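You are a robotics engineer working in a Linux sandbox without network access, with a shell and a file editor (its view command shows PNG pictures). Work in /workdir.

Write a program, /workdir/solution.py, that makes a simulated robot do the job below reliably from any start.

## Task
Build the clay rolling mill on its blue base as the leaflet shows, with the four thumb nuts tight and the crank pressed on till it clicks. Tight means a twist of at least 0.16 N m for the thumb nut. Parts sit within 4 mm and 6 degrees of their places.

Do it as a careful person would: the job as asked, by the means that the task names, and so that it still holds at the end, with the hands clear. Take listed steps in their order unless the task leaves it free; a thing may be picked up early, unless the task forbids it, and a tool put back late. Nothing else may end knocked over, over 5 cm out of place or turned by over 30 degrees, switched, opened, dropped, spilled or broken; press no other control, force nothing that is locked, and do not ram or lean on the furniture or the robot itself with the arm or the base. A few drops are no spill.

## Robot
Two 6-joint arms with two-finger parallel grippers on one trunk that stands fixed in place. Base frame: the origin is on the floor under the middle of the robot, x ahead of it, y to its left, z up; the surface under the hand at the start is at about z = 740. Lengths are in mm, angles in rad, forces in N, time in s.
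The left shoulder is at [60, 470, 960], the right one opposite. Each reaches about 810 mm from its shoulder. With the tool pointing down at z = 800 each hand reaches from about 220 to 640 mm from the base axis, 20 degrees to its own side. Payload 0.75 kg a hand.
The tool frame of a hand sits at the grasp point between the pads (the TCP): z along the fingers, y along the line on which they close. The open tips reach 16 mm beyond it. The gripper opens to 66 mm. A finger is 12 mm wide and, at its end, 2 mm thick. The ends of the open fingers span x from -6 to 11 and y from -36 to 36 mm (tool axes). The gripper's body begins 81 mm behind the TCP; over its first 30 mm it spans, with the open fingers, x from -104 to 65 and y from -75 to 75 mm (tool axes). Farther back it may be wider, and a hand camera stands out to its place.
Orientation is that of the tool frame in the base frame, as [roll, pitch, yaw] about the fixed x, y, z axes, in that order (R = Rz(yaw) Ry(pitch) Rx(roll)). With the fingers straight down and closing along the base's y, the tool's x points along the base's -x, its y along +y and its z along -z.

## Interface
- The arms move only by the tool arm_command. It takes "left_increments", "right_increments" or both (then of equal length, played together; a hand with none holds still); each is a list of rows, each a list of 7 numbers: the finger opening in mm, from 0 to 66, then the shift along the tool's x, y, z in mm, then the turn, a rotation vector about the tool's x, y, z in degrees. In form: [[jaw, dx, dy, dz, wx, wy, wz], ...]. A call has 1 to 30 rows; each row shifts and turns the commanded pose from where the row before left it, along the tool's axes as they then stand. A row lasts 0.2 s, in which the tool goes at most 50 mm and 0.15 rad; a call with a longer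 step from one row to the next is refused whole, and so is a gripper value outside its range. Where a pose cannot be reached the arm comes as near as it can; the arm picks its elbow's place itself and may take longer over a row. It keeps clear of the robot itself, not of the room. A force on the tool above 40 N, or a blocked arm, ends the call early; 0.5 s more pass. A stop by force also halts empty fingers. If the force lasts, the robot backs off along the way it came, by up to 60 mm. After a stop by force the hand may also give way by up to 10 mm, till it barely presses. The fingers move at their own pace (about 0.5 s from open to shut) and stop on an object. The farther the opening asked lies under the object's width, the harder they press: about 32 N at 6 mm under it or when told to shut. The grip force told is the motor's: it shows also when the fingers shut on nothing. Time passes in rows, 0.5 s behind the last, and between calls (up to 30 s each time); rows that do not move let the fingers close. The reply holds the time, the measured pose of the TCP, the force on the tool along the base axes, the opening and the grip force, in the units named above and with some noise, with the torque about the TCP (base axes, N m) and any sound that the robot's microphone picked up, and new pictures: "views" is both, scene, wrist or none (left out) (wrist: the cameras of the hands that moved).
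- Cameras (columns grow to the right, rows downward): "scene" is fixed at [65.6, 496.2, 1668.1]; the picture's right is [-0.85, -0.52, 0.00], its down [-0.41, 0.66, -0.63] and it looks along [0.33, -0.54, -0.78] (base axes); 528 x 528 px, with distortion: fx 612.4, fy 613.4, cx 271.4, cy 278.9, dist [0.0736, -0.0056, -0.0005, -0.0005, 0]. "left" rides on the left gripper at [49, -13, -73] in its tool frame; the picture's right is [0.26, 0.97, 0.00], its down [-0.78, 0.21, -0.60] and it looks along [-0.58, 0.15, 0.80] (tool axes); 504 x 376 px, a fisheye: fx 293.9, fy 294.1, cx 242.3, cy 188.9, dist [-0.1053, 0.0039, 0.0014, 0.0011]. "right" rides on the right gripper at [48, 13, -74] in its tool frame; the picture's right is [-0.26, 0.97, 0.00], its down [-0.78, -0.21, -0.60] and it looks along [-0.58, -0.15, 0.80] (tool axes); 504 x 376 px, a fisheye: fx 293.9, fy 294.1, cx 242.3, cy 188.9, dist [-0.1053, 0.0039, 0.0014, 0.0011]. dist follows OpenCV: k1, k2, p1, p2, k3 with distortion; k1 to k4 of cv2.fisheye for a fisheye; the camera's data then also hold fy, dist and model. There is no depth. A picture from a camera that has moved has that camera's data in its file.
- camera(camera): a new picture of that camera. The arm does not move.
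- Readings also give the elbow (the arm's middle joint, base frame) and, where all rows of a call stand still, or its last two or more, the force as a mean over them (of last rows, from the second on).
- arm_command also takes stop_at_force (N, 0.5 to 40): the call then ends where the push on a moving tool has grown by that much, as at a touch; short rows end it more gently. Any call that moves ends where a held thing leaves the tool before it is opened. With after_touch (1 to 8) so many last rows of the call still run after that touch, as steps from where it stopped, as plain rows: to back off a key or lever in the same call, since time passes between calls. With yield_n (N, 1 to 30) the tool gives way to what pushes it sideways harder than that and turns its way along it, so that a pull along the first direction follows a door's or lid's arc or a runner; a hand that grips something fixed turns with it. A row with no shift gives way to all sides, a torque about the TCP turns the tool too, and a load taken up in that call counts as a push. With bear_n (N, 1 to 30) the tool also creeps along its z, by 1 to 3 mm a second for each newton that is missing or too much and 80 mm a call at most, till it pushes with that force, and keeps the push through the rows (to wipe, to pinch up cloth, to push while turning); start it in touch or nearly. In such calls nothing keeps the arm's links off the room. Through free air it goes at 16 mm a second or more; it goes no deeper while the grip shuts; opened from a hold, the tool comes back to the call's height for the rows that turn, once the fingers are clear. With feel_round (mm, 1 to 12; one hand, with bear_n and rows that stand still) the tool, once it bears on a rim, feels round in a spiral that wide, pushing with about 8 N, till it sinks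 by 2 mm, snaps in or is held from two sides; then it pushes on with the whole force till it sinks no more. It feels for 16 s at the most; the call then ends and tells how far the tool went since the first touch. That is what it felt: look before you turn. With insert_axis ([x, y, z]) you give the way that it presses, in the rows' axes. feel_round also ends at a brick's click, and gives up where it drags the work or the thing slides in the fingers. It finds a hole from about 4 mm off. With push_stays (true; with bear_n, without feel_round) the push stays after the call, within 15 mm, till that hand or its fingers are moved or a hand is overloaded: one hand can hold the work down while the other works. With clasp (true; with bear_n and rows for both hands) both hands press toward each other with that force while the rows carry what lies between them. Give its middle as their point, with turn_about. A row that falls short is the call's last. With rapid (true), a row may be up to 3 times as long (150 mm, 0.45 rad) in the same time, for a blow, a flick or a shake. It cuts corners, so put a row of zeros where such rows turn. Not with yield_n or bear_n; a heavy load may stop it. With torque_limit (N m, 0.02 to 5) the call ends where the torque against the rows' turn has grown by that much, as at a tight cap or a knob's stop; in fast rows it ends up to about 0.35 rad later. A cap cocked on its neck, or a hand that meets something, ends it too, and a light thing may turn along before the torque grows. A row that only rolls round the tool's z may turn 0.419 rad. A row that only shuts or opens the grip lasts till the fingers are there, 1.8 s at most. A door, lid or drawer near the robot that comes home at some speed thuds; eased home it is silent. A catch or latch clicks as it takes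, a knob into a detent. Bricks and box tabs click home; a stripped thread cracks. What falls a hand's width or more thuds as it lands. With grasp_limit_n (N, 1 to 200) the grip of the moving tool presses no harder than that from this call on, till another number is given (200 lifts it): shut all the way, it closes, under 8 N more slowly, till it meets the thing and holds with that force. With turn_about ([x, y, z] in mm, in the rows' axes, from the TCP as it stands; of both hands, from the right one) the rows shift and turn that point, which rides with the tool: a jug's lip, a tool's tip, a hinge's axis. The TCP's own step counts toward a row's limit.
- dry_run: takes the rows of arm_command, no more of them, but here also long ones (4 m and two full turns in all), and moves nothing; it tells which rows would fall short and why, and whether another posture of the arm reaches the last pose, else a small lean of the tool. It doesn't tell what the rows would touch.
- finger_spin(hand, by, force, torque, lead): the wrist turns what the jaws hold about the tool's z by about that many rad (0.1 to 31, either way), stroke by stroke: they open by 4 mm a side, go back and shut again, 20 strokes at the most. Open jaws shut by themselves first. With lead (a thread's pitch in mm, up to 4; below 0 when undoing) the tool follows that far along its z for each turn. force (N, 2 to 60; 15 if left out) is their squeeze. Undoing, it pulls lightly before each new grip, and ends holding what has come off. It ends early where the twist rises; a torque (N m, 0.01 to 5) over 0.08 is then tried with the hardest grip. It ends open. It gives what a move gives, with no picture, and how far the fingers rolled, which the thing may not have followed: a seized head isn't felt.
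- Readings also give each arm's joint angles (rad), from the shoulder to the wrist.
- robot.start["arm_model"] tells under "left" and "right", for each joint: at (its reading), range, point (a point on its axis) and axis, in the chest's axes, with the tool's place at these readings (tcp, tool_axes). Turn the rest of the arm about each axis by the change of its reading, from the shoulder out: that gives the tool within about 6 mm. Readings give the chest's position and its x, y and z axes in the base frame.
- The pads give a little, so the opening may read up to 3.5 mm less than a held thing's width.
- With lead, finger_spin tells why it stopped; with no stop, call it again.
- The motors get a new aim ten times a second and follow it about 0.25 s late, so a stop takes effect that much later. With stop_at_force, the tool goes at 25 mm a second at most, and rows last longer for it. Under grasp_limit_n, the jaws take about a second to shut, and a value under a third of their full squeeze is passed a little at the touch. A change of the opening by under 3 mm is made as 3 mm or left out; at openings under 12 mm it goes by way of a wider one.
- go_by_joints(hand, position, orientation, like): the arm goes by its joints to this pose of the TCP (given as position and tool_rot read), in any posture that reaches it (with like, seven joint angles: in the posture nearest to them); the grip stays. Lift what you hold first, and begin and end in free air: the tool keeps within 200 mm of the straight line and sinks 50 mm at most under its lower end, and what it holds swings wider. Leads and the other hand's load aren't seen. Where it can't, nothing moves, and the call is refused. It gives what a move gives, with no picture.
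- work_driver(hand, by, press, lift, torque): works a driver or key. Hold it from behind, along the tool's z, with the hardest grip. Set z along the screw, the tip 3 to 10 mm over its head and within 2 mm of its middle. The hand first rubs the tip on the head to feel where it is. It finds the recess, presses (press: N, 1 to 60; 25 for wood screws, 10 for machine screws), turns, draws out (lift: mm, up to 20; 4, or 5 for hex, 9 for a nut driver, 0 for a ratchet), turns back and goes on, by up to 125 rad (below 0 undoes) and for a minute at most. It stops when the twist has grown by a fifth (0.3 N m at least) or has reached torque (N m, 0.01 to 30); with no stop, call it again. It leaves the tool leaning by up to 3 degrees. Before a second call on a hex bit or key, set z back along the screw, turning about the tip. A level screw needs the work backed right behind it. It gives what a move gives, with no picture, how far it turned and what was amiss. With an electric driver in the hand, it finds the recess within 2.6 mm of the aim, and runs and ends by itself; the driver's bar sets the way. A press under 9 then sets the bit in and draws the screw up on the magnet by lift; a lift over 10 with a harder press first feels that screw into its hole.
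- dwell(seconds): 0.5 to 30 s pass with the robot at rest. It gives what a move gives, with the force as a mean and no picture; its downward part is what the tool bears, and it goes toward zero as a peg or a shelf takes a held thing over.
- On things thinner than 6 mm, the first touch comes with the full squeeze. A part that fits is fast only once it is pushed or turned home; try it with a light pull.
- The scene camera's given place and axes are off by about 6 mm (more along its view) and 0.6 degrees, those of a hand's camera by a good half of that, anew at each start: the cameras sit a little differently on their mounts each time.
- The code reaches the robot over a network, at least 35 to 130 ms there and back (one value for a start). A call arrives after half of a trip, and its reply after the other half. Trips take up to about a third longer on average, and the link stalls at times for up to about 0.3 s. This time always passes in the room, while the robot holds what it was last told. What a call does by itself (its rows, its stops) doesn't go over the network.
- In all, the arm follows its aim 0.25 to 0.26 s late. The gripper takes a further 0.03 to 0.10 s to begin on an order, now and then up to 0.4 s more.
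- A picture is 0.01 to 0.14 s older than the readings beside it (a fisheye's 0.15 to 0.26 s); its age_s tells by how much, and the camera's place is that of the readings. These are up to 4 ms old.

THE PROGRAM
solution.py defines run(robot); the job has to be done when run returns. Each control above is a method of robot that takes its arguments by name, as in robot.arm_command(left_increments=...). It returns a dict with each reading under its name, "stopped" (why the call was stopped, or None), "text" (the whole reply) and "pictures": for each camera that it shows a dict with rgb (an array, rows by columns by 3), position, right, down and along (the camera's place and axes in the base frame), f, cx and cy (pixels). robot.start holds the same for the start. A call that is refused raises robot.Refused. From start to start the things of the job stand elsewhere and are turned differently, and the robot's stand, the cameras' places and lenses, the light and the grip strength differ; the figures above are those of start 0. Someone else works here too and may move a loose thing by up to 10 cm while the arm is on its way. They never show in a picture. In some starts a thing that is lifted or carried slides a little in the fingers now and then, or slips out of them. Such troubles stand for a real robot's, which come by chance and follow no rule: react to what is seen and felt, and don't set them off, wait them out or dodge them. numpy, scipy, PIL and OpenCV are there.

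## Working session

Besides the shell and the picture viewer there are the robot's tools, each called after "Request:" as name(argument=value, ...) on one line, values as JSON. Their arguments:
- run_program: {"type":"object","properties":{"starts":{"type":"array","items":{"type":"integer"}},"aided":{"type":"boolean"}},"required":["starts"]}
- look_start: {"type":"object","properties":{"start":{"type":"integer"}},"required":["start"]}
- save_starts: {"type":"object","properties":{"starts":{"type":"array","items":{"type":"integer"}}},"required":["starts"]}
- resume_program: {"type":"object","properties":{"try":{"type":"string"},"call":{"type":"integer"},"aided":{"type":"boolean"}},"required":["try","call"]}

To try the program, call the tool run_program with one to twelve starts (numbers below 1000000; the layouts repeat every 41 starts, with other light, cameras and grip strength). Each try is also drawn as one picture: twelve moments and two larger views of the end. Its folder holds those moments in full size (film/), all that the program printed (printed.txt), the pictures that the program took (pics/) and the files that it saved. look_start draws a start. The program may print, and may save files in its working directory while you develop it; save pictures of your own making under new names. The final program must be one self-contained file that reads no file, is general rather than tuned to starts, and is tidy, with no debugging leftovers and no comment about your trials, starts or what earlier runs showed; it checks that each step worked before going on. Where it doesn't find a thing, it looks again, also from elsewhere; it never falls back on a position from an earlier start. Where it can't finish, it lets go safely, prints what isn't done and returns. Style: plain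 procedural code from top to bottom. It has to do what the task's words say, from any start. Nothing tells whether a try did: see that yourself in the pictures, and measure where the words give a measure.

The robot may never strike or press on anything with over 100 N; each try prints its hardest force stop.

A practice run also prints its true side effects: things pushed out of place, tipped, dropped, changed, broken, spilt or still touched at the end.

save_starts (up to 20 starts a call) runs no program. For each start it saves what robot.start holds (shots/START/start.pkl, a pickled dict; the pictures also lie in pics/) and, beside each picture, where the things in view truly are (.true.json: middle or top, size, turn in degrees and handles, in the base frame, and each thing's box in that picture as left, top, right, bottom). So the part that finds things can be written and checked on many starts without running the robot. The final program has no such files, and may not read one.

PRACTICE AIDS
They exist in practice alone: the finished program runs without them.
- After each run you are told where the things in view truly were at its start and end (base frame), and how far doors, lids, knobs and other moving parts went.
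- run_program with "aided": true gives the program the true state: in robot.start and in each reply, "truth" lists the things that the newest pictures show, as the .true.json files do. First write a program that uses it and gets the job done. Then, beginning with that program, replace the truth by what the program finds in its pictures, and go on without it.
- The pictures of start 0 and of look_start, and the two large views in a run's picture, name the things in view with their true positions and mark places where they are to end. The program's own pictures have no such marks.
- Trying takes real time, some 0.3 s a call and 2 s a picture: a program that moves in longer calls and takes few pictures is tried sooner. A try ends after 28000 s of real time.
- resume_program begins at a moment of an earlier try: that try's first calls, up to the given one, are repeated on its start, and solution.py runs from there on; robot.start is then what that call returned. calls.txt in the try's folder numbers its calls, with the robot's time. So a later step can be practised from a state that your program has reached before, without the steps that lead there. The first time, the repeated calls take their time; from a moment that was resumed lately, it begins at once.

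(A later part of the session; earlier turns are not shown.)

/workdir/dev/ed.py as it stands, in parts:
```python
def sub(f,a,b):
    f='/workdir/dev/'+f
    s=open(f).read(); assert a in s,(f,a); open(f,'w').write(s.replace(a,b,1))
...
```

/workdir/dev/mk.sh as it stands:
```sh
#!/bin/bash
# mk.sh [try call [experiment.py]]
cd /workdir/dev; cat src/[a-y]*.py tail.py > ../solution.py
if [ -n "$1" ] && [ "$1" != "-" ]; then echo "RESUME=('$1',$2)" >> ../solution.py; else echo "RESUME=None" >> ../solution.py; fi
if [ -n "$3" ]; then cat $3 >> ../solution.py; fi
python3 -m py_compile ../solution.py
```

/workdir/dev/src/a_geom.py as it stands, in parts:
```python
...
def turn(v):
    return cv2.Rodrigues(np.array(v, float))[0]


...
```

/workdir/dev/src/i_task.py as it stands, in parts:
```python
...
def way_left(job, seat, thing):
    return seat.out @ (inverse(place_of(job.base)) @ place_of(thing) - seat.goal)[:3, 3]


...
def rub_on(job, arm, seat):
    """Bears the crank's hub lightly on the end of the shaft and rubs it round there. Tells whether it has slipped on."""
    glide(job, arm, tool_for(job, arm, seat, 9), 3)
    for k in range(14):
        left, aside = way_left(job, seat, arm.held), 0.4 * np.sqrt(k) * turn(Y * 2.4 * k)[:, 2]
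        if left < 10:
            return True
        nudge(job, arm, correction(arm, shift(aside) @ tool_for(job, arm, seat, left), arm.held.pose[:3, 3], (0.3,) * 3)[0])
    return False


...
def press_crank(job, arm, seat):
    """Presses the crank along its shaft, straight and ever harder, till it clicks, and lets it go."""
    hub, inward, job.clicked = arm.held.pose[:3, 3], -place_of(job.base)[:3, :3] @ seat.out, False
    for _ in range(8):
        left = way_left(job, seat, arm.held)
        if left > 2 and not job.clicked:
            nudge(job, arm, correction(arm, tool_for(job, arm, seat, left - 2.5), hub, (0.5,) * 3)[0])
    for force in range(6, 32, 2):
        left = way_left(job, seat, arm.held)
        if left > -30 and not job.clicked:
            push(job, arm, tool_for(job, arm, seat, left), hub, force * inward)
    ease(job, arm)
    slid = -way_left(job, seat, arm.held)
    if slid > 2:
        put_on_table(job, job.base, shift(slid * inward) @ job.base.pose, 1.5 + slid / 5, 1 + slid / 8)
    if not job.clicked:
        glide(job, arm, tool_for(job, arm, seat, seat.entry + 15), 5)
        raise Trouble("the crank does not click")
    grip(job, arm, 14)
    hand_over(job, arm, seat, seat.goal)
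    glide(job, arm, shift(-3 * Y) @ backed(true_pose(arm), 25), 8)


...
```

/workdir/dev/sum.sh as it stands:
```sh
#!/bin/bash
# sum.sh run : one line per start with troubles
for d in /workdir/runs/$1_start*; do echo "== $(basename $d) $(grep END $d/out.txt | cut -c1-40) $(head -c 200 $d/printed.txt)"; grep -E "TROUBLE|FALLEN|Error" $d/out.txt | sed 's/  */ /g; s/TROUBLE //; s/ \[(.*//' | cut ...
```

Request:
resume_program(try="046_start37", call=1025, aided=true)

```text
start 37: the program ran to its end; ended at 1733 s after 172 calls; force stops 0; side effects: sr crank is still touched; picture: runs/048_start37/film.png
truly, at the start (base frame, mm): bearing block middle [372.0, 232.0, 755.0], turned -27.0 degrees; bearing block middle [329.0, -205.0, 755.0], turned -84.0 degrees; spacer block middle [533.0, 417.0, 758.0], turned -105.0 degrees; spacer block middle [505.0, -308.0, 758.0], turned 172.0 degrees; cap block middle [341.0, 385.0, 755.0], turned 60.0 degrees; cap block middle [333.0, -130.0, 755.0], turned -17.0 degrees; idle roller middle [441.0, 251.0, 762.0], turned -174.0 degrees; drive roller middle [512.0, 247.0, 762.0], turned -175.0 degrees; feed board middle [438.0, -143.0, 775.0], turned 88.0 degrees; feed board middle [616.0, -147.0, 775.0], turned 69.0 degrees; thumb nut middle [354.0, 108.0, 749.0], turned -147.0 degrees; thumb nut middle [298.0, 160.0, 749.0], turned 153.0 degrees; thumb nut middle [368.0, -258.0, 749.0], turned -140.0 degrees; thumb nut middle [534.0, -168.0, 749.0], turned -18.0 degrees; hand crank middle [428.0, -340.0, 751.0], turned 3.0 degrees; rolling mill base middle [470.0, 50.0, 803.0], turned -90.0 degrees
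truly, at the end (base frame, mm): bearing block middle [337.0, 110.0, 771.0], turned 69.0 degrees; bearing block middle [291.0, -15.0, 771.0], turned -110.0 degrees; spacer block middle [338.0, 110.0, 804.0], turned -111.0 degrees; spacer block middle [290.0, -15.0, 804.0], turned 70.0 degrees; cap block middle [338.0, 110.0, 838.0], turned 69.0 degrees; cap block middle [291.0, -15.0, 838.0], turned -111.0 degrees; idle roller middle [314.0, 47.0, 785.0], turned 159.0 degrees; drive roller middle [311.0, 40.0, 822.0], turned 159.0 degrees; feed board middle [356.0, 31.0, 782.0], turned 69.0 degrees; feed board middle [272.0, 63.0, 782.0], turned 69.0 degrees; thumb nut middle [362.0, 99.0, 862.0], turned 176.0 degrees; thumb nut middle [312.0, 118.0, 862.0], turned 172.0 degrees; thumb nut middle [265.0, -5.0, 862.0], turned -153.0 degrees; thumb nut middle [316.0, -24.0, 862.0], turned -32.0 degrees; hand crank middle [291.0, -69.0, 833.0], turned -22.0 degrees; rolling mill base middle [314.0, 47.0, 803.0], turned -111.0 degrees
```

```bash
cd /workdir; grep -E "TRIAL|!!|Error|TROUBLE" runs/048_start37/out.txt | sed 's/  */ /g' | cut -c1-420
```

```text
[1042] TRIAL True 3 [ -0.1 -11.7 0.2]-20 [ -0.2 -11.5 0.4]-20 [ -0.2 -11.1 0.6]-17 -> [ 0.1 -10. 0.7] base [307. 51.6 739.9]
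[1060] TRIAL True 7 [ -0.4 -12.6 -0.7]-24 [ -0. -12.2 -0.5]-11 [ 0.1 -12.3 -0.6]-10 [ 0.1 -12.1 -0.2]14 [ 0.6 -11.6 0.2]12 [ -0.1 -10.3 0.6]10 [ -0.5 -10.3 0.8]2 -> [-0.3 -9.8 0.5] base [307. 51.6 739.9]
[1077] TRIAL True 5 [ -0.3 -12.1 -0.2]-23 [ -0. -11.7 0.1]-21 [ -0. -11.5 0.3]-18 [ 0.1 -11.4 0.3]-18 [ 0.1 -10.3 0.4]-9 -> [ 0.1 -9.2 0.5] base [307. 51.6 739.9]
[1091] TRIAL True 2 [ 0.1 -13.9 -1.6]-23 [ 0.3 -13.6 -1.1]0 -> [ 0.3 -9.7 2. ] base [307. 51.7 739.9]
[1106] TRIAL True 4 [ 0.1 -13.3 -1.4]-25 [ 0.1 -13. -1. ]9 [ 0.2 -11.9 0.1]9 [ 0.1 -11.5 0.5]11 -> [-0.6 -8.8 1.3] base [307. 51.7 739.9]
[1129] TRIAL True 12 [ 1. -12.7 -0.1]-23 [ 0.5 -12.1 0.1]-21 [ 0.3 -11.9 0.2]-21 [ -0. -11.5 0.3]-5 [ -0.1 -11.5 0.2]-6 [ 0.1 -11.5 0.2]-6 [ 0.1 -11.5 0.2]-6 [ 0.1 -11.5 0.1]-6 [ 0.1 -11.5 0.1]-5 [ 0. -11.8 0.1]-17 [ 0.1 -11.7 0. ]-13 [ 0.1 -11.7 0.3]14 -> [-0.3 -9.8 1.5] base [307.1 51.7 739.9]
[1146] TRIAL True 9 [ -0.1 -12.3 -0.6]-18 [ -0. -12. -0.4]-21 [ 0.1 -11.6 -0.2]-22 [ -0.1 -11.4 0.1]-6 [ -0.2 -11.4 0. ]-5 [ -0.1 -11.4 0. ]-6 [ -0.2 -11.4 0.3]-1 [ -0.4 -11.1 0.7]-3 [ -0.1 -10.8 0.9]-2 -> [ 0.1 -9.7 1.4] base [307.1 51.7 739.9]
[1161] TRIAL True 7 [ 0.5 -12.5 -0.6]-22 [ 0. -11.9 -0.5]-1 [ -0. -11.7 -0.3]-13 [ 0. -11.7 -0.3]-13 [ -0.1 -11.7 -0.3]-6 [ -0.1 -11.7 -0.3]-6 [ -0.1 -11.7 -0. ]4 -> [ 0.2 -9.1 0.9] base [307.1 51.7 739.9]
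[1182] TRIAL True 9 [ 0.8 -12.4 -0.6]-24 [ 0.3 -12. -0.2]-19 [ 0.2 -11.6 -0.1]-18 [ 0.1 -11.4 -0.2]-6 [ 0.1 -11.4 -0.2]-7 [ 0.1 -11.4 -0.2]-7 [ 0.2 -11.4 -0. ]-0 [ 0.1 -11.2 0.5]7 [ -0.6 -10.1 1.1]7 -> [-0.6 -9.5 1.3] base [307.1 51.8 739.9]
[1197] TRIAL True 3 [ 0.7 -12.4 -0.1]-22 [ 0.4 -11.9 0.1]-21 [ 0.1 -10.5 0.5]-15 -> [ 0.1 -9.6 0.6] base [307.1 51.8 739.9]
```

```bash
cd /workdir/dev; cat > e1.py <<'E'
from ed import *
sub('src/i_task.py', '''    for k in range(14):
        left, aside = way_left(job, seat, arm.held), 0.4 * np.sqrt(k) * turn(Y * 2.4 * k)[:, 2]
        if left < 10:''', '''    for k in range(9):
        left, aside = way_left(job, seat, arm.held), 0.5 * np.sqrt(k) * turn(Y * 2.4 * k)[:, 2]
        if left < 13.7:''')
sub('src/i_task.py', '        if left > -30 and not job.clicked:', '        if -30 < left < 9 and not job.clicked:')
E
python3 e1.py; ./mk.sh
```

```text
(no output)
```

Request:
run_program(starts=[32,37,38,39,19,26], aided=true)

```text
start 32: the program ran to its end; ended at 1589 s after 1067 calls; force stops 2, the hardest at 40 N; side effects: none; picture: runs/049_start32/film.png
truly, at the start (base frame, mm): bearing block middle [372.0, 311.0, 755.0], turned -65.0 degrees; bearing block middle [590.0, -173.0, 755.0], turned 154.0 degrees; spacer block middle [310.0, 80.0, 758.0], turned 83.0 degrees; spacer block middle [362.0, -296.0, 758.0], turned -103.0 degrees; cap block middle [351.0, 184.0, 755.0], turned -88.0 degrees; cap block middle [317.0, -182.0, 755.0], turned -98.0 degrees; idle roller middle [485.0, 153.0, 762.0], turned -180.0 degrees; drive roller middle [555.0, 142.0, 762.0], turned 179.0 degrees; feed board middle [521.0, -483.0, 775.0], turned 79.0 degrees; feed board middle [572.0,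 -271.0, 775.0], turned -178.0 degrees; thumb nut middle [489.0, -336.0, 749.0], turned 110.0 degrees; thumb nut middle [607.0, -64.0, 749.0], turned -70.0 degrees; thumb nut middle [424.0, 89.0, 749.0], turned 5.0 degrees; thumb nut middle [588.0, -375.0, 749.0], turned -54.0 degrees; hand crank middle [388.0, -492.0, 751.0], turned 17.0 degrees; rolling mill base middle [470.0, -100.0, 803.0], turned -90.0 degrees
truly, at the end (base frame, mm): bearing block middle [349.0, 41.0, 771.0], turned -92.0 degrees; bearing block middle [345.0, -92.0, 771.0], turned 88.0 degrees; spacer block middle [348.0, 40.0, 804.0], turned 88.0 degrees; spacer block middle [344.0, -92.0, 804.0], turned -92.0 degrees; cap block middle [348.0, 41.0, 838.0], turned -92.0 degrees; cap block middle [344.0, -92.0, 838.0], turned -92.0 degrees; idle roller middle [347.0, -28.0, 785.0], turned -2.0 degrees; drive roller middle [345.0, -35.0, 822.0], turned 178.0 degrees; feed board middle [391.0, -27.0, 782.0], turned -92.0 degrees; feed board middle [302.0, -24.0, 782.0], turned -92.0 degrees; thumb nut middle [371.0, -92.0, 862.0], turned 116.0 degrees; thumb nut middle [375.0, 40.0, 862.0], turned -53.0 degrees; thumb nut middle [321.0, 41.0, 862.0], turned 7.0 degrees; thumb nut middle [317.0, -91.0, 862.0], turned -64.0 degrees; hand crank middle [341.0, -134.0, 800.0], turned 178.0 degrees; painted chiminea middle [450.0, 431.0, 753.0], turned -90.0 degrees

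start 37: the program ran to its end; ended at 1756 s after 1116 calls; force stops 0; side effects: none; picture: runs/049_start37/film.png
truly, at the start (base frame, mm): bearing block middle [372.0, 232.0, 755.0], turned -27.0 degrees; bearing block middle [329.0, -205.0, 755.0], turned -84.0 degrees; spacer block middle [533.0, 417.0, 758.0], turned -105.0 degrees; spacer block middle [505.0, -308.0, 758.0], turned 172.0 degrees; cap block middle [341.0, 385.0, 755.0], turned 60.0 degrees; cap block middle [333.0, -130.0, 755.0], turned -17.0 degrees; idle roller middle [441.0, 251.0, 762.0], turned -174.0 degrees; drive roller middle [512.0, 247.0, 762.0], turned -175.0 degrees; feed board middle [438.0, -143.0, 775.0], turned 88.0 degrees; feed board middle [616.0, -147.0, 775.0], turned 69.0 degrees; thumb nut middle [354.0, 108.0, 749.0], turned -147.0 degrees; thumb nut middle [298.0, 160.0, 749.0], turned 153.0 degrees; thumb nut middle [368.0, -258.0, 749.0], turned -140.0 degrees; thumb nut middle [534.0, -168.0, 749.0], turned -18.0 degrees; hand crank middle [428.0, -340.0, 751.0], turned 3.0 degrees; rolling mill base middle [470.0, 50.0, 803.0], turned -90.0 degrees
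truly, at the end (base frame, mm): bearing block middle [346.0, 82.0, 771.0], turned 89.0 degrees; bearing block middle [343.0, -50.0, 771.0], turned 89.0 degrees; spacer block middle [346.0, 83.0, 804.0], turned -91.0 degrees; spacer block middle [344.0, -49.0, 804.0], turned 89.0 degrees; cap block middle [346.0, 84.0, 838.0], turned 89.0 degrees; cap block middle [344.0, -49.0, 838.0], turned -92.0 degrees; idle roller middle [345.0, 16.0, 785.0], turned -1.0 degrees; drive roller middle [345.0, 9.0, 822.0], turned 179.0 degrees; feed board middle [390.0, 16.0, 782.0], turned 89.0 degrees; feed board middle [299.0, 18.0, 782.0], turned 89.0 degrees; thumb nut middle [373.0, 82.0, 862.0], turned -153.0 degrees; thumb nut middle [319.0, 83.0, 862.0], turned -165.0 degrees; thumb nut middle [316.0, -49.0, 862.0], turned -131.0 degrees; thumb nut middle [370.0, -50.0, 862.0], turned -47.0 degrees; hand crank middle [338.0, -90.0, 801.0], turned 179.0 degrees; square window wall middle [345.0, -552.0, 778.0], turned 0.0 degrees

start 38: the program ran to its end; ended at 1644 s after 1154 calls; force stops 0; side effects: none; picture: runs/049_start38/film.png
truly, at the start (base frame, mm): bearing block middle [366.0, 185.0, 755.0], turned -134.0 degrees; bearing block middle [472.0, -449.0, 755.0], turned 61.0 degrees; spacer block middle [393.0, 360.0, 758.0], turned -69.0 degrees; spacer block middle [532.0, -200.0, 758.0], turned 18.0 degrees; cap block middle [380.0, 94.0, 755.0], turned -120.0 degrees; cap block middle [447.0, -201.0, 755.0], turned -82.0 degrees; idle roller middle [556.0, 247.0, 762.0], turned 157.0 degrees; drive roller middle [617.0, 210.0, 762.0], turned 156.0 degrees; feed board middle [683.0, -388.0, 775.0], turned 153.0 degrees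; feed board middle [633.0, -214.0, 775.0], turned -86.0 degrees; thumb nut middle [400.0, -33.0, 749.0], turned 165.0 degrees; thumb nut middle [646.0, -53.0, 749.0], turned 16.0 degrees; thumb nut middle [464.0, -292.0, 749.0], turned -107.0 degrees; thumb nut middle [622.0, -308.0, 749.0], turned 22.0 degrees; hand crank middle [524.0, -374.0, 751.0], turned -8.0 degrees; rolling mill base middle [520.0, 0.0, 803.0], turned -90.0 degrees
truly, at the end (base frame, mm): bearing block middle [385.0, 47.0, 771.0], turned -90.0 degrees; bearing block middle [385.0, -86.0, 771.0], turned 90.0 degrees; spacer block middle [386.0, 46.0, 804.0], turned -90.0 degrees; spacer block middle [384.0, -86.0, 804.0], turned -91.0 degrees; cap block middle [386.0, 47.0, 838.0], turned -91.0 degrees; cap block middle [384.0, -86.0, 838.0], turned -91.0 degrees; idle roller middle [385.0, -20.0, 785.0], turned 0.0 degrees; drive roller middle [385.0, -28.0, 822.0], turned 179.0 degrees; feed board middle [340.0, -19.0, 782.0], turned -91.0 degrees; feed board middle [430.0, -20.0, 782.0], turned 89.0 degrees; thumb nut middle [412.0, 46.0, 862.0], turned 144.0 degrees; thumb nut middle [358.0, 47.0, 862.0], turned -36.0 degrees; thumb nut middle [411.0, -86.0, 862.0], turned -104.0 degrees; thumb nut middle [357.0, -85.0, 862.0], turned 31.0 degrees; hand crank middle [383.0, -128.0, 800.0], turned 178.0 degrees; square window wall middle [395.0, -602.0, 778.0], turned 0.0 degrees

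start 39: the program ran to its end; ended at 1667 s after 1166 calls; force stops 0; side effects: none; picture: runs/049_start39/film.png
truly, at the start (base frame, mm): bearing block middle [316.0, 248.0, 755.0], turned 100.0 degrees; bearing block middle [358.0, -412.0, 755.0], turned -8.0 degrees; spacer block middle [418.0, 268.0, 758.0], turned -67.0 degrees; spacer block middle [345.0, -123.0, 758.0], turned 173.0 degrees; cap block middle [391.0, 376.0, 755.0], turned 125.0 degrees; cap block middle [420.0, -118.0, 755.0], turned 128.0 degrees; idle roller middle [503.0, 267.0, 762.0], turned 173.0 degrees; drive roller middle [572.0, 249.0, 762.0], turned 172.0 degrees; feed board middle [585.0, -4.0, 775.0], turned -89.0 degrees; feed board middle [443.0, -234.0, 775.0], turned -157.0 degrees; thumb nut middle [289.0, -47.0, 749.0], turned -29.0 degrees; thumb nut middle [357.0, 69.0, 749.0], turned -169.0 degrees; thumb nut middle [343.0, 134.0, 749.0], turned 24.0 degrees; thumb nut middle [556.0, -105.0, 749.0], turned -65.0 degrees; hand crank middle [322.0, -320.0, 751.0], turned -2.0 degrees; roller rest middle [538.0, 263.0, 746.0], turned -97.0 degrees
truly, at the end (base frame, mm): bearing block middle [334.0, 89.0, 771.0], turned 90.0 degrees; bearing block middle [334.0, -44.0, 771.0], turned -90.0 degrees; spacer block middle [334.0, 89.0, 804.0], turned -90.0 degrees; spacer block middle [335.0, -44.0, 804.0], turned -90.0 degrees; cap block middle [334.0, 89.0, 838.0], turned 90.0 degrees; cap block middle [335.0, -44.0, 838.0], turned 90.0 degrees; idle roller middle [334.0, 23.0, 785.0], turned 0.0 degrees; drive roller middle [334.0, 14.0, 822.0], turned 1.0 degrees; feed board middle [379.0, 22.0, 782.0], turned -90.0 degrees; feed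 board middle [289.0, 22.0, 782.0], turned -89.0 degrees; thumb nut middle [307.0, -44.0, 862.0], turned -35.0 degrees; thumb nut middle [307.0, 88.0, 862.0], turned 150.0 degrees; thumb nut middle [361.0, 88.0, 862.0], turned 45.0 degrees; thumb nut middle [361.0, -44.0, 862.0], turned -63.0 degrees; hand crank middle [332.0, -85.0, 800.0], turned -180.0 degrees; square window wall middle [345.0, -552.0, 778.0], turned 0.0 degrees

start 19: the program ran to its end; ended at 1451 s after 1010 calls; force stops 0; side effects: none; picture: runs/049_start19/film.png
truly, at the start (base frame, mm): bearing block middle [605.0, 147.0, 755.0], turned 6.0 degrees; bearing block middle [327.0, -82.0, 755.0], turned 128.0 degrees; spacer block middle [374.0, 220.0, 758.0], turned 116.0 degrees; spacer block middle [318.0, -232.0, 758.0], turned 106.0 degrees; cap block middle [333.0, 315.0, 755.0], turned -46.0 degrees; cap block middle [429.0, -238.0, 755.0], turned 91.0 degrees; idle roller middle [467.0, 286.0, 762.0], turned -169.0 degrees; drive roller middle [537.0, 289.0, 762.0], turned -170.0 degrees; feed board middle [581.0, -127.0, 775.0], turned 65.0 degrees; feed board middle [674.0, -267.0, 775.0], turned 106.0 degrees; thumb nut middle [511.0, 437.0, 749.0], turned -151.0 degrees; thumb nut middle [353.0, 70.0, 749.0], turned -124.0 degrees; thumb nut middle [311.0, 8.0, 749.0], turned -71.0 degrees; thumb nut middle [329.0, -329.0, 749.0], turned -164.0 degrees; hand crank middle [519.0, -354.0, 751.0], turned 6.0 degrees; rolling mill base middle [470.0, 50.0, 803.0], turned -90.0 degrees
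truly, at the end (base frame, mm): bearing block middle [335.0, 89.0, 771.0], turned 91.0 degrees; bearing block middle [338.0, -43.0, 771.0], turned 91.0 degrees; spacer block middle [335.0, 90.0, 804.0], turned 92.0 degrees; spacer block middle [338.0, -43.0, 804.0], turned 91.0 degrees; cap block middle [335.0, 90.0, 838.0], turned -88.0 degrees; cap block middle [339.0, -43.0, 838.0], turned 91.0 degrees; idle roller middle [337.0, 23.0, 785.0], turned 1.0 degrees; drive roller middle [337.0, 15.0, 822.0], turned -178.0 degrees; feed board middle [381.0, 24.0, 782.0], turned 92.0 degrees; feed board middle [292.0, 22.0, 782.0], turned -88.0 degrees; thumb nut middle [361.0, 90.0, 862.0], turned 155.0 degrees; thumb nut middle [307.0, 88.0, 862.0], turned -166.0 degrees; thumb nut middle [365.0, -42.0, 862.0], turned -118.0 degrees; thumb nut middle [311.0, -44.0, 862.0], turned -147.0 degrees; hand crank middle [335.0, -84.0, 800.0], turned -178.0 degrees; square window wall middle [345.0, -552.0, 778.0], turned 0.0 degrees

start 26: the program ran to its end; ended at 1179 s after 597 calls; force stops 0; side effects: none; picture: runs/049_start26/film.png
truly, at the start (base frame, mm): bearing block middle [437.0, 279.0, 755.0], turned -67.0 degrees; bearing block middle [390.0, -61.0, 755.0], turned 101.0 degrees; spacer block middle [361.0, 90.0, 758.0], turned 43.0 degrees; spacer block middle [518.0, -143.0, 758.0], turned 79.0 degrees; cap block middle [461.0, 386.0, 755.0], turned 143.0 degrees; cap block middle [381.0, -169.0, 755.0], turned -39.0 degrees; idle roller middle [566.0, 270.0, 762.0], turned -164.0 degrees; drive roller middle [636.0, 279.0, 762.0], turned -165.0 degrees; feed board middle [635.0, -138.0, 775.0], turned -20.0 degrees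; feed board middle [598.0, -346.0, 775.0], turned 119.0 degrees; thumb nut middle [383.0, 195.0, 749.0], turned 82.0 degrees; thumb nut middle [452.0, 185.0, 749.0], turned 41.0 degrees; thumb nut middle [369.0, 19.0, 749.0], turned -8.0 degrees; thumb nut middle [608.0, -219.0, 749.0], turned -141.0 degrees; hand crank middle [383.0, -273.0, 751.0], turned -15.0 degrees; rolling mill base middle [520.0, 50.0, 803.0], turned -90.0 degrees
truly, at the end (base frame, mm): bearing block middle [383.0, 91.0, 771.0], turned -89.0 degrees; bearing block middle [386.0, -42.0, 771.0], turned -89.0 degrees; spacer block middle [342.0, 282.0, 758.0], turned 1.0 degrees; spacer block middle [518.0, -143.0, 758.0], turned 79.0 degrees; cap block middle [461.0, 386.0, 755.0], turned 143.0 degrees; cap block middle [381.0, -169.0, 755.0], turned -39.0 degrees; idle roller middle [385.0, 24.0, 785.0], turned -179.0 degrees; drive roller middle [636.0, 279.0, 762.0], turned -165.0 degrees; feed board middle [655.0, -48.0, 760.0], turned -18.0 degrees; feed board middle [429.0, 25.0, 782.0], turned -89.0 degrees; thumb nut middle [383.0, 195.0, 749.0], turned 82.0 degrees; thumb nut middle [452.0, 185.0, 749.0], turned 41.0 degrees; thumb nut middle [449.0, -193.0, 749.0], turned -40.0 degrees; thumb nut middle [608.0, -219.0, 749.0], turned -141.0 degrees; hand crank middle [383.0, -273.0, 751.0], turned -15.0 degrees; square window wall middle [395.0, -552.0, 778.0], turned 0.0 degrees
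Stopped, as the feed board is not where it was. Not fitted: feed board, spacer, spacer, drive roller, cap, cap, thumb nut, thumb nut, thumb nut, thumb nut, crank
```

```bash
cd /workdir; dev/sum.sh 049; grep -H "!!" runs/049*/out.txt | grep -v heard | sed 's/  */ /g' | cut -c6-200 | head -20
```

```text
== 049_start19 [1010] END clock 1451 real 969 

== 049_start26 [ 597] END clock 1179 real 729 Stopped, as the feed board is not where it was. Not fitted: feed board, spacer, spacer, drive roller, cap, cap, thumb nut, thumb nut, thumb nut, thumb nut, crank
[ 249] the feed board is not where it was;[ 309] FALLEN feed board [660. -62. 755.] None;[ 318] FALLEN feed board [ 734. -137. 755.] None;[ 336] FALLEN feed board [274. 18. 755.] feed board#299@[233. 64. 767.]up[-0. 0.9 0.4]v0.0;[ 341] the feed board is not where it was;[ 344] the feed board is not where it was;[ 358] FALLEN feed board [280. 58. 755.] feed board#324@[259. 86. 809.]up[-0. -0. -1.]v0.0;[ 361] the feed board is not where it was;
== 049_start32 [1067] END clock 1589 real 1048 
[ 292] the feed board slipped out of the fingers;[ 295] the feed board is not where it was;[ 298] the feed board is not where it was;[ 348] FALLEN feed board [ 552. -258. 775.] feed board#157@[ 552. -258. 740.]up[ 0. -0. 1.]v0.0;[ 567] FALLEN thumb nut [ 496. -336. 749.] thumb nut#179@[ 496. -336. 740.]up[ 0. -0. 1.]v0.0;
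== 049_start37 [1116] END clock 1756 real 1157 
[ 143] the bearing block slipped out of the fingers;[ 155] FALLEN bearing block [ 317. -187. 755.] bearing block#166@[ 319. -177. 751.]up[ 0. -1. -0.]v1;[ 164] FALLEN bearing block [ 586. -136. 755.] None;
== 049_start38 [1154] END clock 1644 real 1074 
[ 53] FALLEN feed board [288. 55. 755.] None;[ 86] FALLEN feed board [293. 196. 755.] None;[ 100] FALLEN feed board [289. -84. 755.] None;[ 124] FALLEN feed board [ 730. -389. 755.] feed board#335@[ 692. -391. 740.]up[ 0. -0. 1.]v0.0;
== 049_start39 [1166] END clock 1667 real 1066 
[ 104] the thumb nut slipped out of the fingers;[ 116] FALLEN thumb nut [347. 131. 749.] thumb nut#138@[347. 132. 740.]up[0. 0. 1.]v0.0;[ 476] the drive roller slipped out of the fingers;[ 488] FALLEN drive roller [582. 258. 761.] drive roller#163@[581. 248. 761.]up[ 0. -0. 1.]v0.9;[ 500] the drive roller slipped out of the fingers;[ 512] FALLEN drive roller [582. 239. 761.] drive roller#177@[583. 249. 761.]up[-0. 0. 1.]v1.9;
049_start32/out.txt:[ 122] !! arm_command stopped: stopped in row 4 (left hand): the force on the tool passed its limit at 40 N (the readings | stops so far: 1, the hardest at 40 N
049_start32/out.txt:[ 125] !! arm_command stopped: stopped in row 6 (left hand): the force on the tool passed its limit at 40 N (the readings | stops so far: 2, the hardest at 40 N
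049_start32/out.txt:[ 291] !! arm_command stopped: stopped in row 5 (right hand): the held thing left the tool; the commanded pose is now the | stops so far: 2, the hardest at 40 N
049_start37/out.txt:[ 142] !! arm_command stopped: stopped in row 5 (right hand): the held thing left the tool; the commanded pose is now the | 
049_start39/out.txt:[ 103] !! arm_command stopped: stopped in row 5 (left hand): the held thing left the tool; the commanded pose is now the | 
049_start39/out.txt:[ 475] !! arm_command stopped: stopped in row 6 (left hand): the held thing left the tool; the commanded pose is now the | 
049_start39/out.txt:[ 499] !! arm_command stopped: stopped in row 5 (left hand): the held thing left the tool; the commanded pose is now the | 
```

```bash
cd /workdir && cp -r dev/src dev/src_049 && wc -l dev/src/*.py && ls runs | tail -12 && cat dev/mk.sh dev/sum.sh dev/p.sh
```

```text
    93 dev/src/a_geom.py
    85 dev/src/b_kin.py
   188 dev/src/c_move.py
   129 dev/src/d_kit.py
   620 dev/src/e_see.py
   105 dev/src/ef_fallen.py
   339 dev/src/f_plan.py
   165 dev/src/g_order.py
   248 dev/src/h_hands.py
   411 dev/src/i_task.py
  2383 total
046_start34
046_start35
046_start36
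046_start37
047_start37
048_start37
049_start19
049_start26
049_start32
049_start37
049_start38
049_start39
#!/bin/bash
# mk.sh [try call [experiment.py]]
cd /workdir/dev; cat src/[a-y]*.py tail.py > ../solution.py
if [ -n "$1" ] && [ "$1" != "-" ]; then echo "RESUME=('$1',$2)" >> ../solution.py; else echo "RESUME=None" >> ../solution.py; fi
if [ -n "$3" ]; then cat $3 >> ../solution.py; fi
python3 -m py_compile ../solution.py
#!/bin/bash
# sum.sh run : one line per start with troubles
for d in /workdir/runs/$1_start*; do echo "== $(basename $d) $(grep END $d/out.txt | cut -c1-40) $(head -c 200 $d/printed.txt)"; grep -E "TROUBLE|FALLEN|Error" $d/out.txt | sed 's/  */ /g; s/TROUBLE //; s/ \[(.*//' | cut -c1-${2:-100} | head -${3:-8} | tr '\n' ';'; echo; done
p () 
{ 
    awk -v a=$2 -v b=$3 '{n=substr($0,2,4)+0} n>=a && n<=b' runs/$1/out.txt | grep -v CHECKP | cut -c1-${4:-150}
}
```

```bash
cd /workdir && cat dev/src/a_*.py dev/src/b_*.py dev/src/c_*.py
```

```text
"""Builds the clay rolling mill from its kit, in the order of the leaflet."""
from contextlib import suppress
from itertools import product
from types import SimpleNamespace as Record

import cv2
import numpy as np
from scipy.spatial.transform import Rotation

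TABLE = 740.0
DEG = np.pi / 180
X, Y, Z = np.eye(3)
DOWN = np.diag([-1.0, 1.0, -1.0])


class Trouble(Exception):
    """A step did not work."""


class Lost(Trouble):
    """A thing is nowhere to be seen, so that it is of no use to try again."""


# ---------------------------------------------------------------- geometry

def norm(v):
    return float(np.linalg.norm(v))


def unit(v):
    return np.asarray(v, float) / (norm(v) + 1e-12)


def turn(v):
    return cv2.Rodrigues(np.array(v, float))[0]


def turn_vector(R):
    return cv2.Rodrigues(np.array(R, float))[0].ravel()


def frame(R=np.eye(3), p=(0, 0, 0)):
    T = np.eye(4)
    T[:3, :3], T[:3, 3] = R, p
    return T


def shift(p):
    return frame(p=p)


def spin(v, about=(0, 0, 0)):
    R = turn(v)
    return frame(R, about - R @ about)


def inverse(T):
    return frame(T[:3, :3].T, -T[:3, :3].T @ T[:3, 3])


def apply(T, P):
    return np.asarray(P, float) @ T[:3, :3].T + T[:3, 3]


def from_step(v):
    return frame(turn(v[3:]), v[:3])


def to_step(T):
    """Shift and turn vector of a frame; exact also for very small turns."""
    R = T[:3, :3]
    w = np.array([R[2, 1] - R[1, 2], R[0, 2] - R[2, 0], R[1, 0] - R[0, 1]]) / 2
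    return np.r_[T[:3, 3], w if np.trace(R) > 2.9999 else turn_vector(R)]


def apart(A, B):
    """Distance in mm and angle in degrees between two frames."""
    step = to_step(inverse(A) @ B)
    return norm(step[:3]), norm(step[3:]) / DEG


def between(A, B, share):
    return A @ from_step(share * to_step(inverse(A) @ B))


def heading(T):
    return np.arctan2(T[1, 0], T[0, 0])


def pointing(p, yaw=0.0, lean=0.0, roll=0.0):
    """Tool frame at p whose fingers lean from straight down toward the bearing yaw."""
    return frame(turn(Z * yaw * DEG) @ turn(-Y * lean * DEG) @ DOWN @ turn(Z * roll * DEG), p)


# ---------------------------------------------------------------- arm kinematics

JOINT_LOW = np.array([-2.9, -1.55, 0.12, -3.03, 0.08, -3.03])
JOINT_HIGH = np.array([2.9, 1.412, 2.8, 3.03, 2.18, 3.03])
# Spread of an arm's own errors: joint zeros, sag under weight, stand, tool, link lengths, and a passing rest.
ARM_SPREAD = np.r_[np.array([1.5, 1.4, 1.5, 3.5, 1.8, 2.8, 0.5, 0.7, 2, 2]) * DEG, [4] * 3, [0.7 * DEG] * 2,
                   [2.5] * 3, [0.7 * DEG] * 2, [2] * 2, [0.5] * 3, [0.15 * DEG] * 3]


def make_arm(start, name):
    model = start["arm_model"][name]
    shoulder, elbow, wrist = (np.array(model["point"][j]) for j in (1, 3, 5))
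    arm = Record(name=name, kind=None, grey=np.full(3, 130.0), knows_grey=False, knows_base=False, slopes=None,
                 side=1 if name == "left" else -1, jaw=66.0, held=None, way=np.zeros(6),
                 shoulder=shoulder + start["chest position"], errors=np.zeros(len(ARM_SPREAD)),
                 links=np.array([norm(elbow - shoulder), norm(wrist - elbow), norm(model["tcp"] - wrist)]))
    take_readings(arm, start)
    arm.command = arm.sent = arm.faded_at = arm.read
    return arm


def take_readings(arm, reply):
    roll, pitch, yaw = reply[arm.name + "_tool_rot"]
    arm.read = frame(turn(Z * yaw) @ turn(Y * pitch) @ turn(X * roll), reply[arm.name + "_position"])
    arm.joints = joints_of(arm, arm.read)
    arm.gap, arm.posture = reply[arm.name + "_finger_gap"], list(reply[arm.name + "_joint angles"])


def reach(arm, T):
    """Distance from the shoulder to the wrist."""
    return norm(T[:3, 3] - arm.links[2] * T[:3, 2] - arm.shoulder)


def joints_of(arm, T):
    upper, lower, hand = arm.links
    w = T[:3, 3] - hand * T[:3, 2] - arm.shoulder
    bend = np.arccos(np.clip((w @ w - upper ** 2 - lower ** 2) / (2 * upper * lower), -1, 1))
    tilt = np.arctan2(np.hypot(w[0], w[1]), w[2]) - np.arctan2(lower * np.sin(bend), upper + lower * np.cos(bend))
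    waist = np.arctan2(w[1], w[0])
    R = (turn(Z * waist) @ turn(Y * (tilt + bend))).T @ T[:3, :3]
    return np.array([waist, tilt, bend, np.arctan2(R[1, 2], R[0, 2]), np.arccos(np.clip(R[2, 2], -1, 1)),
                     np.arctan2(R[2, 1], -R[2, 0])])


def chain(q, links):
    """Joint axes, points on them, and the tool frame, all from the shoulder."""
    R, p, axes, points = np.eye(3), np.zeros(3), [], []
    for axis, angle, length in zip((Z, Y, Y, Z, Y, Z), q, (0, links[0], links[1], 0, 0, links[2])):
        axes.append(R @ axis)
        points.append(p)
        R = R @ turn(axis * angle)
        p = p + R[:, 2] * length
    return np.array(axes), np.array(points), frame(R, p)


def pose_of(arm, q):
    """The tool's pose as the motors reckon it."""
    return shift(arm.shoulder) @ chain(q, arm.links)[2]


def moments(q, links):
    """How hard the arm's weight pulls on each joint, in a unit of its own."""
    axes, points, T = chain(q, links)
    centres, masses = np.array([points[2] / 2, (points[2] + points[4]) / 2, T[:3, 3] - 110 * T[:3, 2]]), (0.008, 0.007, 0.009)
    levers = np.array([masses[first:] @ (centres[first:] - p) for p, first in zip(points, (0, 0, 1, 2, 2, 2))])
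    return levers[:, 0] * axes[:, 1] - levers[:, 1] * axes[:, 0]


def true_pose(arm, q=None, errors=None):
    """The tool's pose with the errors that the pictures have shown so far."""
    q = arm.joints if q is None else q
    e = arm.errors if errors is None else errors
    T = chain(q + e[:6] + np.r_[0, e[6:10], 0] * moments(q, arm.links), arm.links + np.r_[e[20:22], 0])[2]
    return frame(turn([e[13], e[14], 0]), arm.shoulder + e[10:13]) @ T @ from_step(np.r_[e[15:20], 0] + e[22:])


def joints_for(arm, T):
    """The joint readings at which the tool truly stands at T."""
    goal = T
    for _ in range(5):
        q = joints_of(arm, goal)
        goal = pose_of(arm, q) @ inverse(true_pose(arm, q)) @ T
    return joints_of(arm, goal)


# ---------------------------------------------------------------- moving the soft arms

STIFFNESS = np.array([2850, 4100, 5000, 1260, 3300, 200]) / DEG  # N mm per rad


def friction(arm, q):
    """By how much friction lets each joint trail its aim."""
    return ([0.14, 0.64, 0.33, 0.15, 0.23, 0.21] + np.abs(moments(q, arm.links)) * [0, 0.08, 0.05, 0.2, 0.1, 0]) * DEG


def aim_for(arm, q, way=0):
    """The aim that holds the joints at q against the arm's weight and, if they are going this way, against friction."""
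    return q - moments(q, arm.links) * [0, 0.197, 0.115, 0.55, 0.33, 0] * DEG + way * friction(arm, q)


def rows_for(arm, aims):
    rows = []
    for q in aims:
        T = pose_of(arm, np.clip(q, JOINT_LOW, JOINT_HIGH))
        step = to_step(inverse(arm.command) @ T)
        pieces = int(max(norm(step[:3]) / 48, norm(step[3:]) / 0.145)) + 1
        for k in range(pieces):
            part = between(arm.command, T, 1 / (pieces - k))
            step = to_step(inverse(arm.command) @ part)
            rows.append([float(v) for v in np.r_[arm.jaw, step[:3], step[3:] / DEG]])
            arm.command = part
    return rows


def note_reply(job, reply):
    for arm in job.arms:
        take_readings(arm, reply)
    job.reply = reply
    job.clicked |= any(sound in str(reply.get("heard")) for sound in ("snap", "click"))


def near_width(arm, width):
    return -4.5 < arm.gap - width < 2.5


def realign(job, arm):
    """Sets the arm's aim anew where it stands. Rows are relative, so that any that fell short would tell on all later ones."""
    T = pose_of(arm, np.clip(aim_for(arm, arm.joints), JOINT_LOW, JOINT_HIGH))
    with suppress(job.robot.Refused):
        job.robot.go_by_joints(hand=arm.name, position=T[:3, 3].tolist(), like=arm.posture,
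                               orientation=Rotation.from_matrix(T[:3, :3]).as_euler("xyz").tolist())
        arm.command, arm.sent, arm.way = T, T, np.zeros(6)


def send(job, moves, **options):
    """Sends rows for one arm or both. Tells whether they ran to their end."""
    try:
        note_reply(job, job.robot.arm_command(**{arm.name + "_increments": rows for arm, rows in moves}, **options))
    except job.robot.Refused as refusal:
        for arm, _ in moves:
            arm.command = arm.sent
        raise Trouble(f"a move was refused: {refusal}")
    fell_short = "out of reach" in job.reply["text"]
    for arm, _ in moves:
        if job.reply["stopped"]:
            arm.command, arm.way = arm.read, np.zeros(6)
        if fell_short or job.reply["stopped"] and "torque_limit" not in options:
            realign(job, arm)
        arm.sent = arm.command
        if arm.held is not None and arm.jaw == 0 and arm.gap < arm.width - 4.5:
            thing, job.fallen = arm.held, arm.held.kind
            forget(job, thing)
            arm.held = None
            raise Trouble(f"the {thing.kind.name} slipped out of the fingers")
    return not job.reply["stopped"] and not fell_short


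def play(job, moves, **options):
    """Plays joint aims for one arm or both. Tells whether they ran to their end."""
    moves = [(arm, rows_for(arm, aims)) for arm, aims in moves]
    count = max(len(rows) for _, rows in moves)
    for arm, rows in moves:
        rows += [[arm.jaw, 0, 0, 0, 0, 0, 0]] * (count - len(rows))
    return all(send(job, [(arm, rows[k:k + 30]) for arm, rows in moves], **options) for k in range(0, count, 30))


def aims_along(arm, path):
    """Aims that lead each joint by its friction, so that the arm itself keeps to the path."""
    aims, last = [], arm.joints
    for q in path:
        arm.way = np.where(np.abs(q - last) > 0.02 * DEG, np.sign(q - last), arm.way)
        aims.append(aim_for(arm, q, arm.way))
        last = q
    return aims


def paced(arm, path, pace):
    """Takes points from a joint path, pace mm apart, with a soft start and end."""
    path = np.array([arm.joints, *path])
    poses = [pose_of(arm, q) for q in path]
    steps = [apart(a, b) for a, b in zip(poses, poses[1:])]
    way = np.r_[0, np.cumsum([max(mm / pace, degrees / min(7.5, pace / 3), 1e-6) for mm, degrees in steps])]
    count = int(way[-1]) + (3 if way[-1] > 1.5 else 1)
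    speed = np.minimum(np.minimum(np.arange(count), np.arange(count)[::-1]) * 0.35 + 0.35, 1)
    marks = np.cumsum(speed) / speed.sum() * way[-1]
    return np.array([np.interp(marks, way, path[:, j]) for j in range(6)]).T


def joints_along(arm, poses):
    """Joint readings for these poses. A wrist joint that would pass its end stays there."""
    return list(np.clip(np.unwrap([joints_for(arm, T) for T in poses], axis=0), JOINT_LOW, JOINT_HIGH))


def straight(arm, A, B):
    count = int(max(apart(A, B)[0] / 12, apart(A, B)[1] / 4)) + 1
    return joints_along(arm, [between(A, B, k / count) for k in range(count + 1)])[1:]


def follow(job, arm, path, pace=35.0):
    return play(job, [(arm, aims_along(arm, paced(arm, path, pace)))])


def glide(job, arm, T, pace=15.0):
    """Moves the tool on a straight line to its true pose T."""
    return follow(job, arm, straight(arm, true_pose(arm), T), pace)


def rest(job, arm, **options):
    return play(job, [(arm, [joints_of(arm, arm.command)])], **options)


def ease(job, arm):
    """Takes the strain off the joints where they stand, so that they do not creep on."""
    arm.way = np.zeros(6)
    play(job, [(arm, [aim_for(arm, arm.joints)])])


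def grip(job, arm, opening, **options):
    arm.jaw = float(np.clip(opening, 0, 66))
    rest(job, arm, **options)


def roll(job, arm, to, step=0.4, **options):
    """Turns the last joint alone, to this angle. Tells whether it got there."""
    angle = to - joints_of(arm, arm.command)[5]
    count = int(abs(angle) / step) + 1
    arm.command = arm.command @ spin(Z * angle)
    return send(job, [(arm, [[arm.jaw, 0, 0, 0, 0, 0, float(angle / count / DEG)]] * count)], **options)


def correction(arm, T, point, slack):
    """The joint step that best brings the tool to T, judged at a point of the tool."""
    now = true_pose(arm)
    axes, points, _ = chain(arm.joints, arm.links)
    at = apply(now, point)
    J = np.c_[np.cross(axes, at - arm.shoulder - points), axes].T
    miss = np.r_[apply(T, point) - at, turn_vector(T[:3, :3] @ now[:3, :3].T)]
    weight = 1 / np.r_[slack, [0.5 * DEG] * 3]
    A = J * weight[:, None]
    ease = np.array([2, 0.2, 0.4, 0.15, 0.15, 0.5]) * DEG
    return np.linalg.solve(A.T @ A + np.diag(ease ** -2), A.T @ (weight * miss)), miss


def nudge(job, arm, step, stuck=0):
    """Moves the joints by a small step. One that turns round, or that is stuck, has its friction to overcome first."""
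    step = step * min(1, 6 * DEG / (np.abs(step).max() + 1e-9))
    active = np.abs(step) > np.array([0.03, 0.12, 0.07, 0.12, 0.12, 0.15]) * DEG
    way = np.where(active, np.sign(step), arm.way)
    share = np.where(way != arm.way, np.abs(way - arm.way) * [0.6, 0.88, 0.5, 0.6, 0.5, 0.6], stuck * np.array([0, 0.2, 0, 0, 0, 0]))
    arm.way = way
    return play(job, [(arm, [joints_of(arm, arm.command) + active * (0.9 * step + way * share * friction(arm, arm.joints))])])


def settle(job, arm, T, within=0.6, point=(0, 0, 0), slack=(0.4, 0.4, 1.0), tries=8):
    """Corrects the aim from the readings till the tool stands at T in free air. Tells by how much it is still off."""
    stuck = 0
    for left in range(tries, -1, -1):
        step, miss = correction(arm, T, point, slack)
        near = norm(miss[:3] / slack) * min(slack) < within and norm(miss[3:]) < (0.5 + 0.5 * within) * DEG
        before = arm.joints
        if near or left == 0 or not nudge(job, arm, step, stuck):
            return norm(miss[:3])
        stuck = np.sign(step) * (arm.joints - before) < 0.1 * DEG


def push(job, arm, T, point, force):
    """Aims beyond T, for each joint by as much as it gives way when that point of the tool bears this force."""
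    q = joints_for(arm, T)
    axes, points, tool = chain(q, arm.links)
    give = np.cross(axes, apply(tool, point) - points) @ force / STIFFNESS
    arm.way = np.sign(give)
    return play(job, [(arm, [aim_for(arm, q, arm.way * [1, 0, 0, 1, 1, 1]) + give] * 2)])
```

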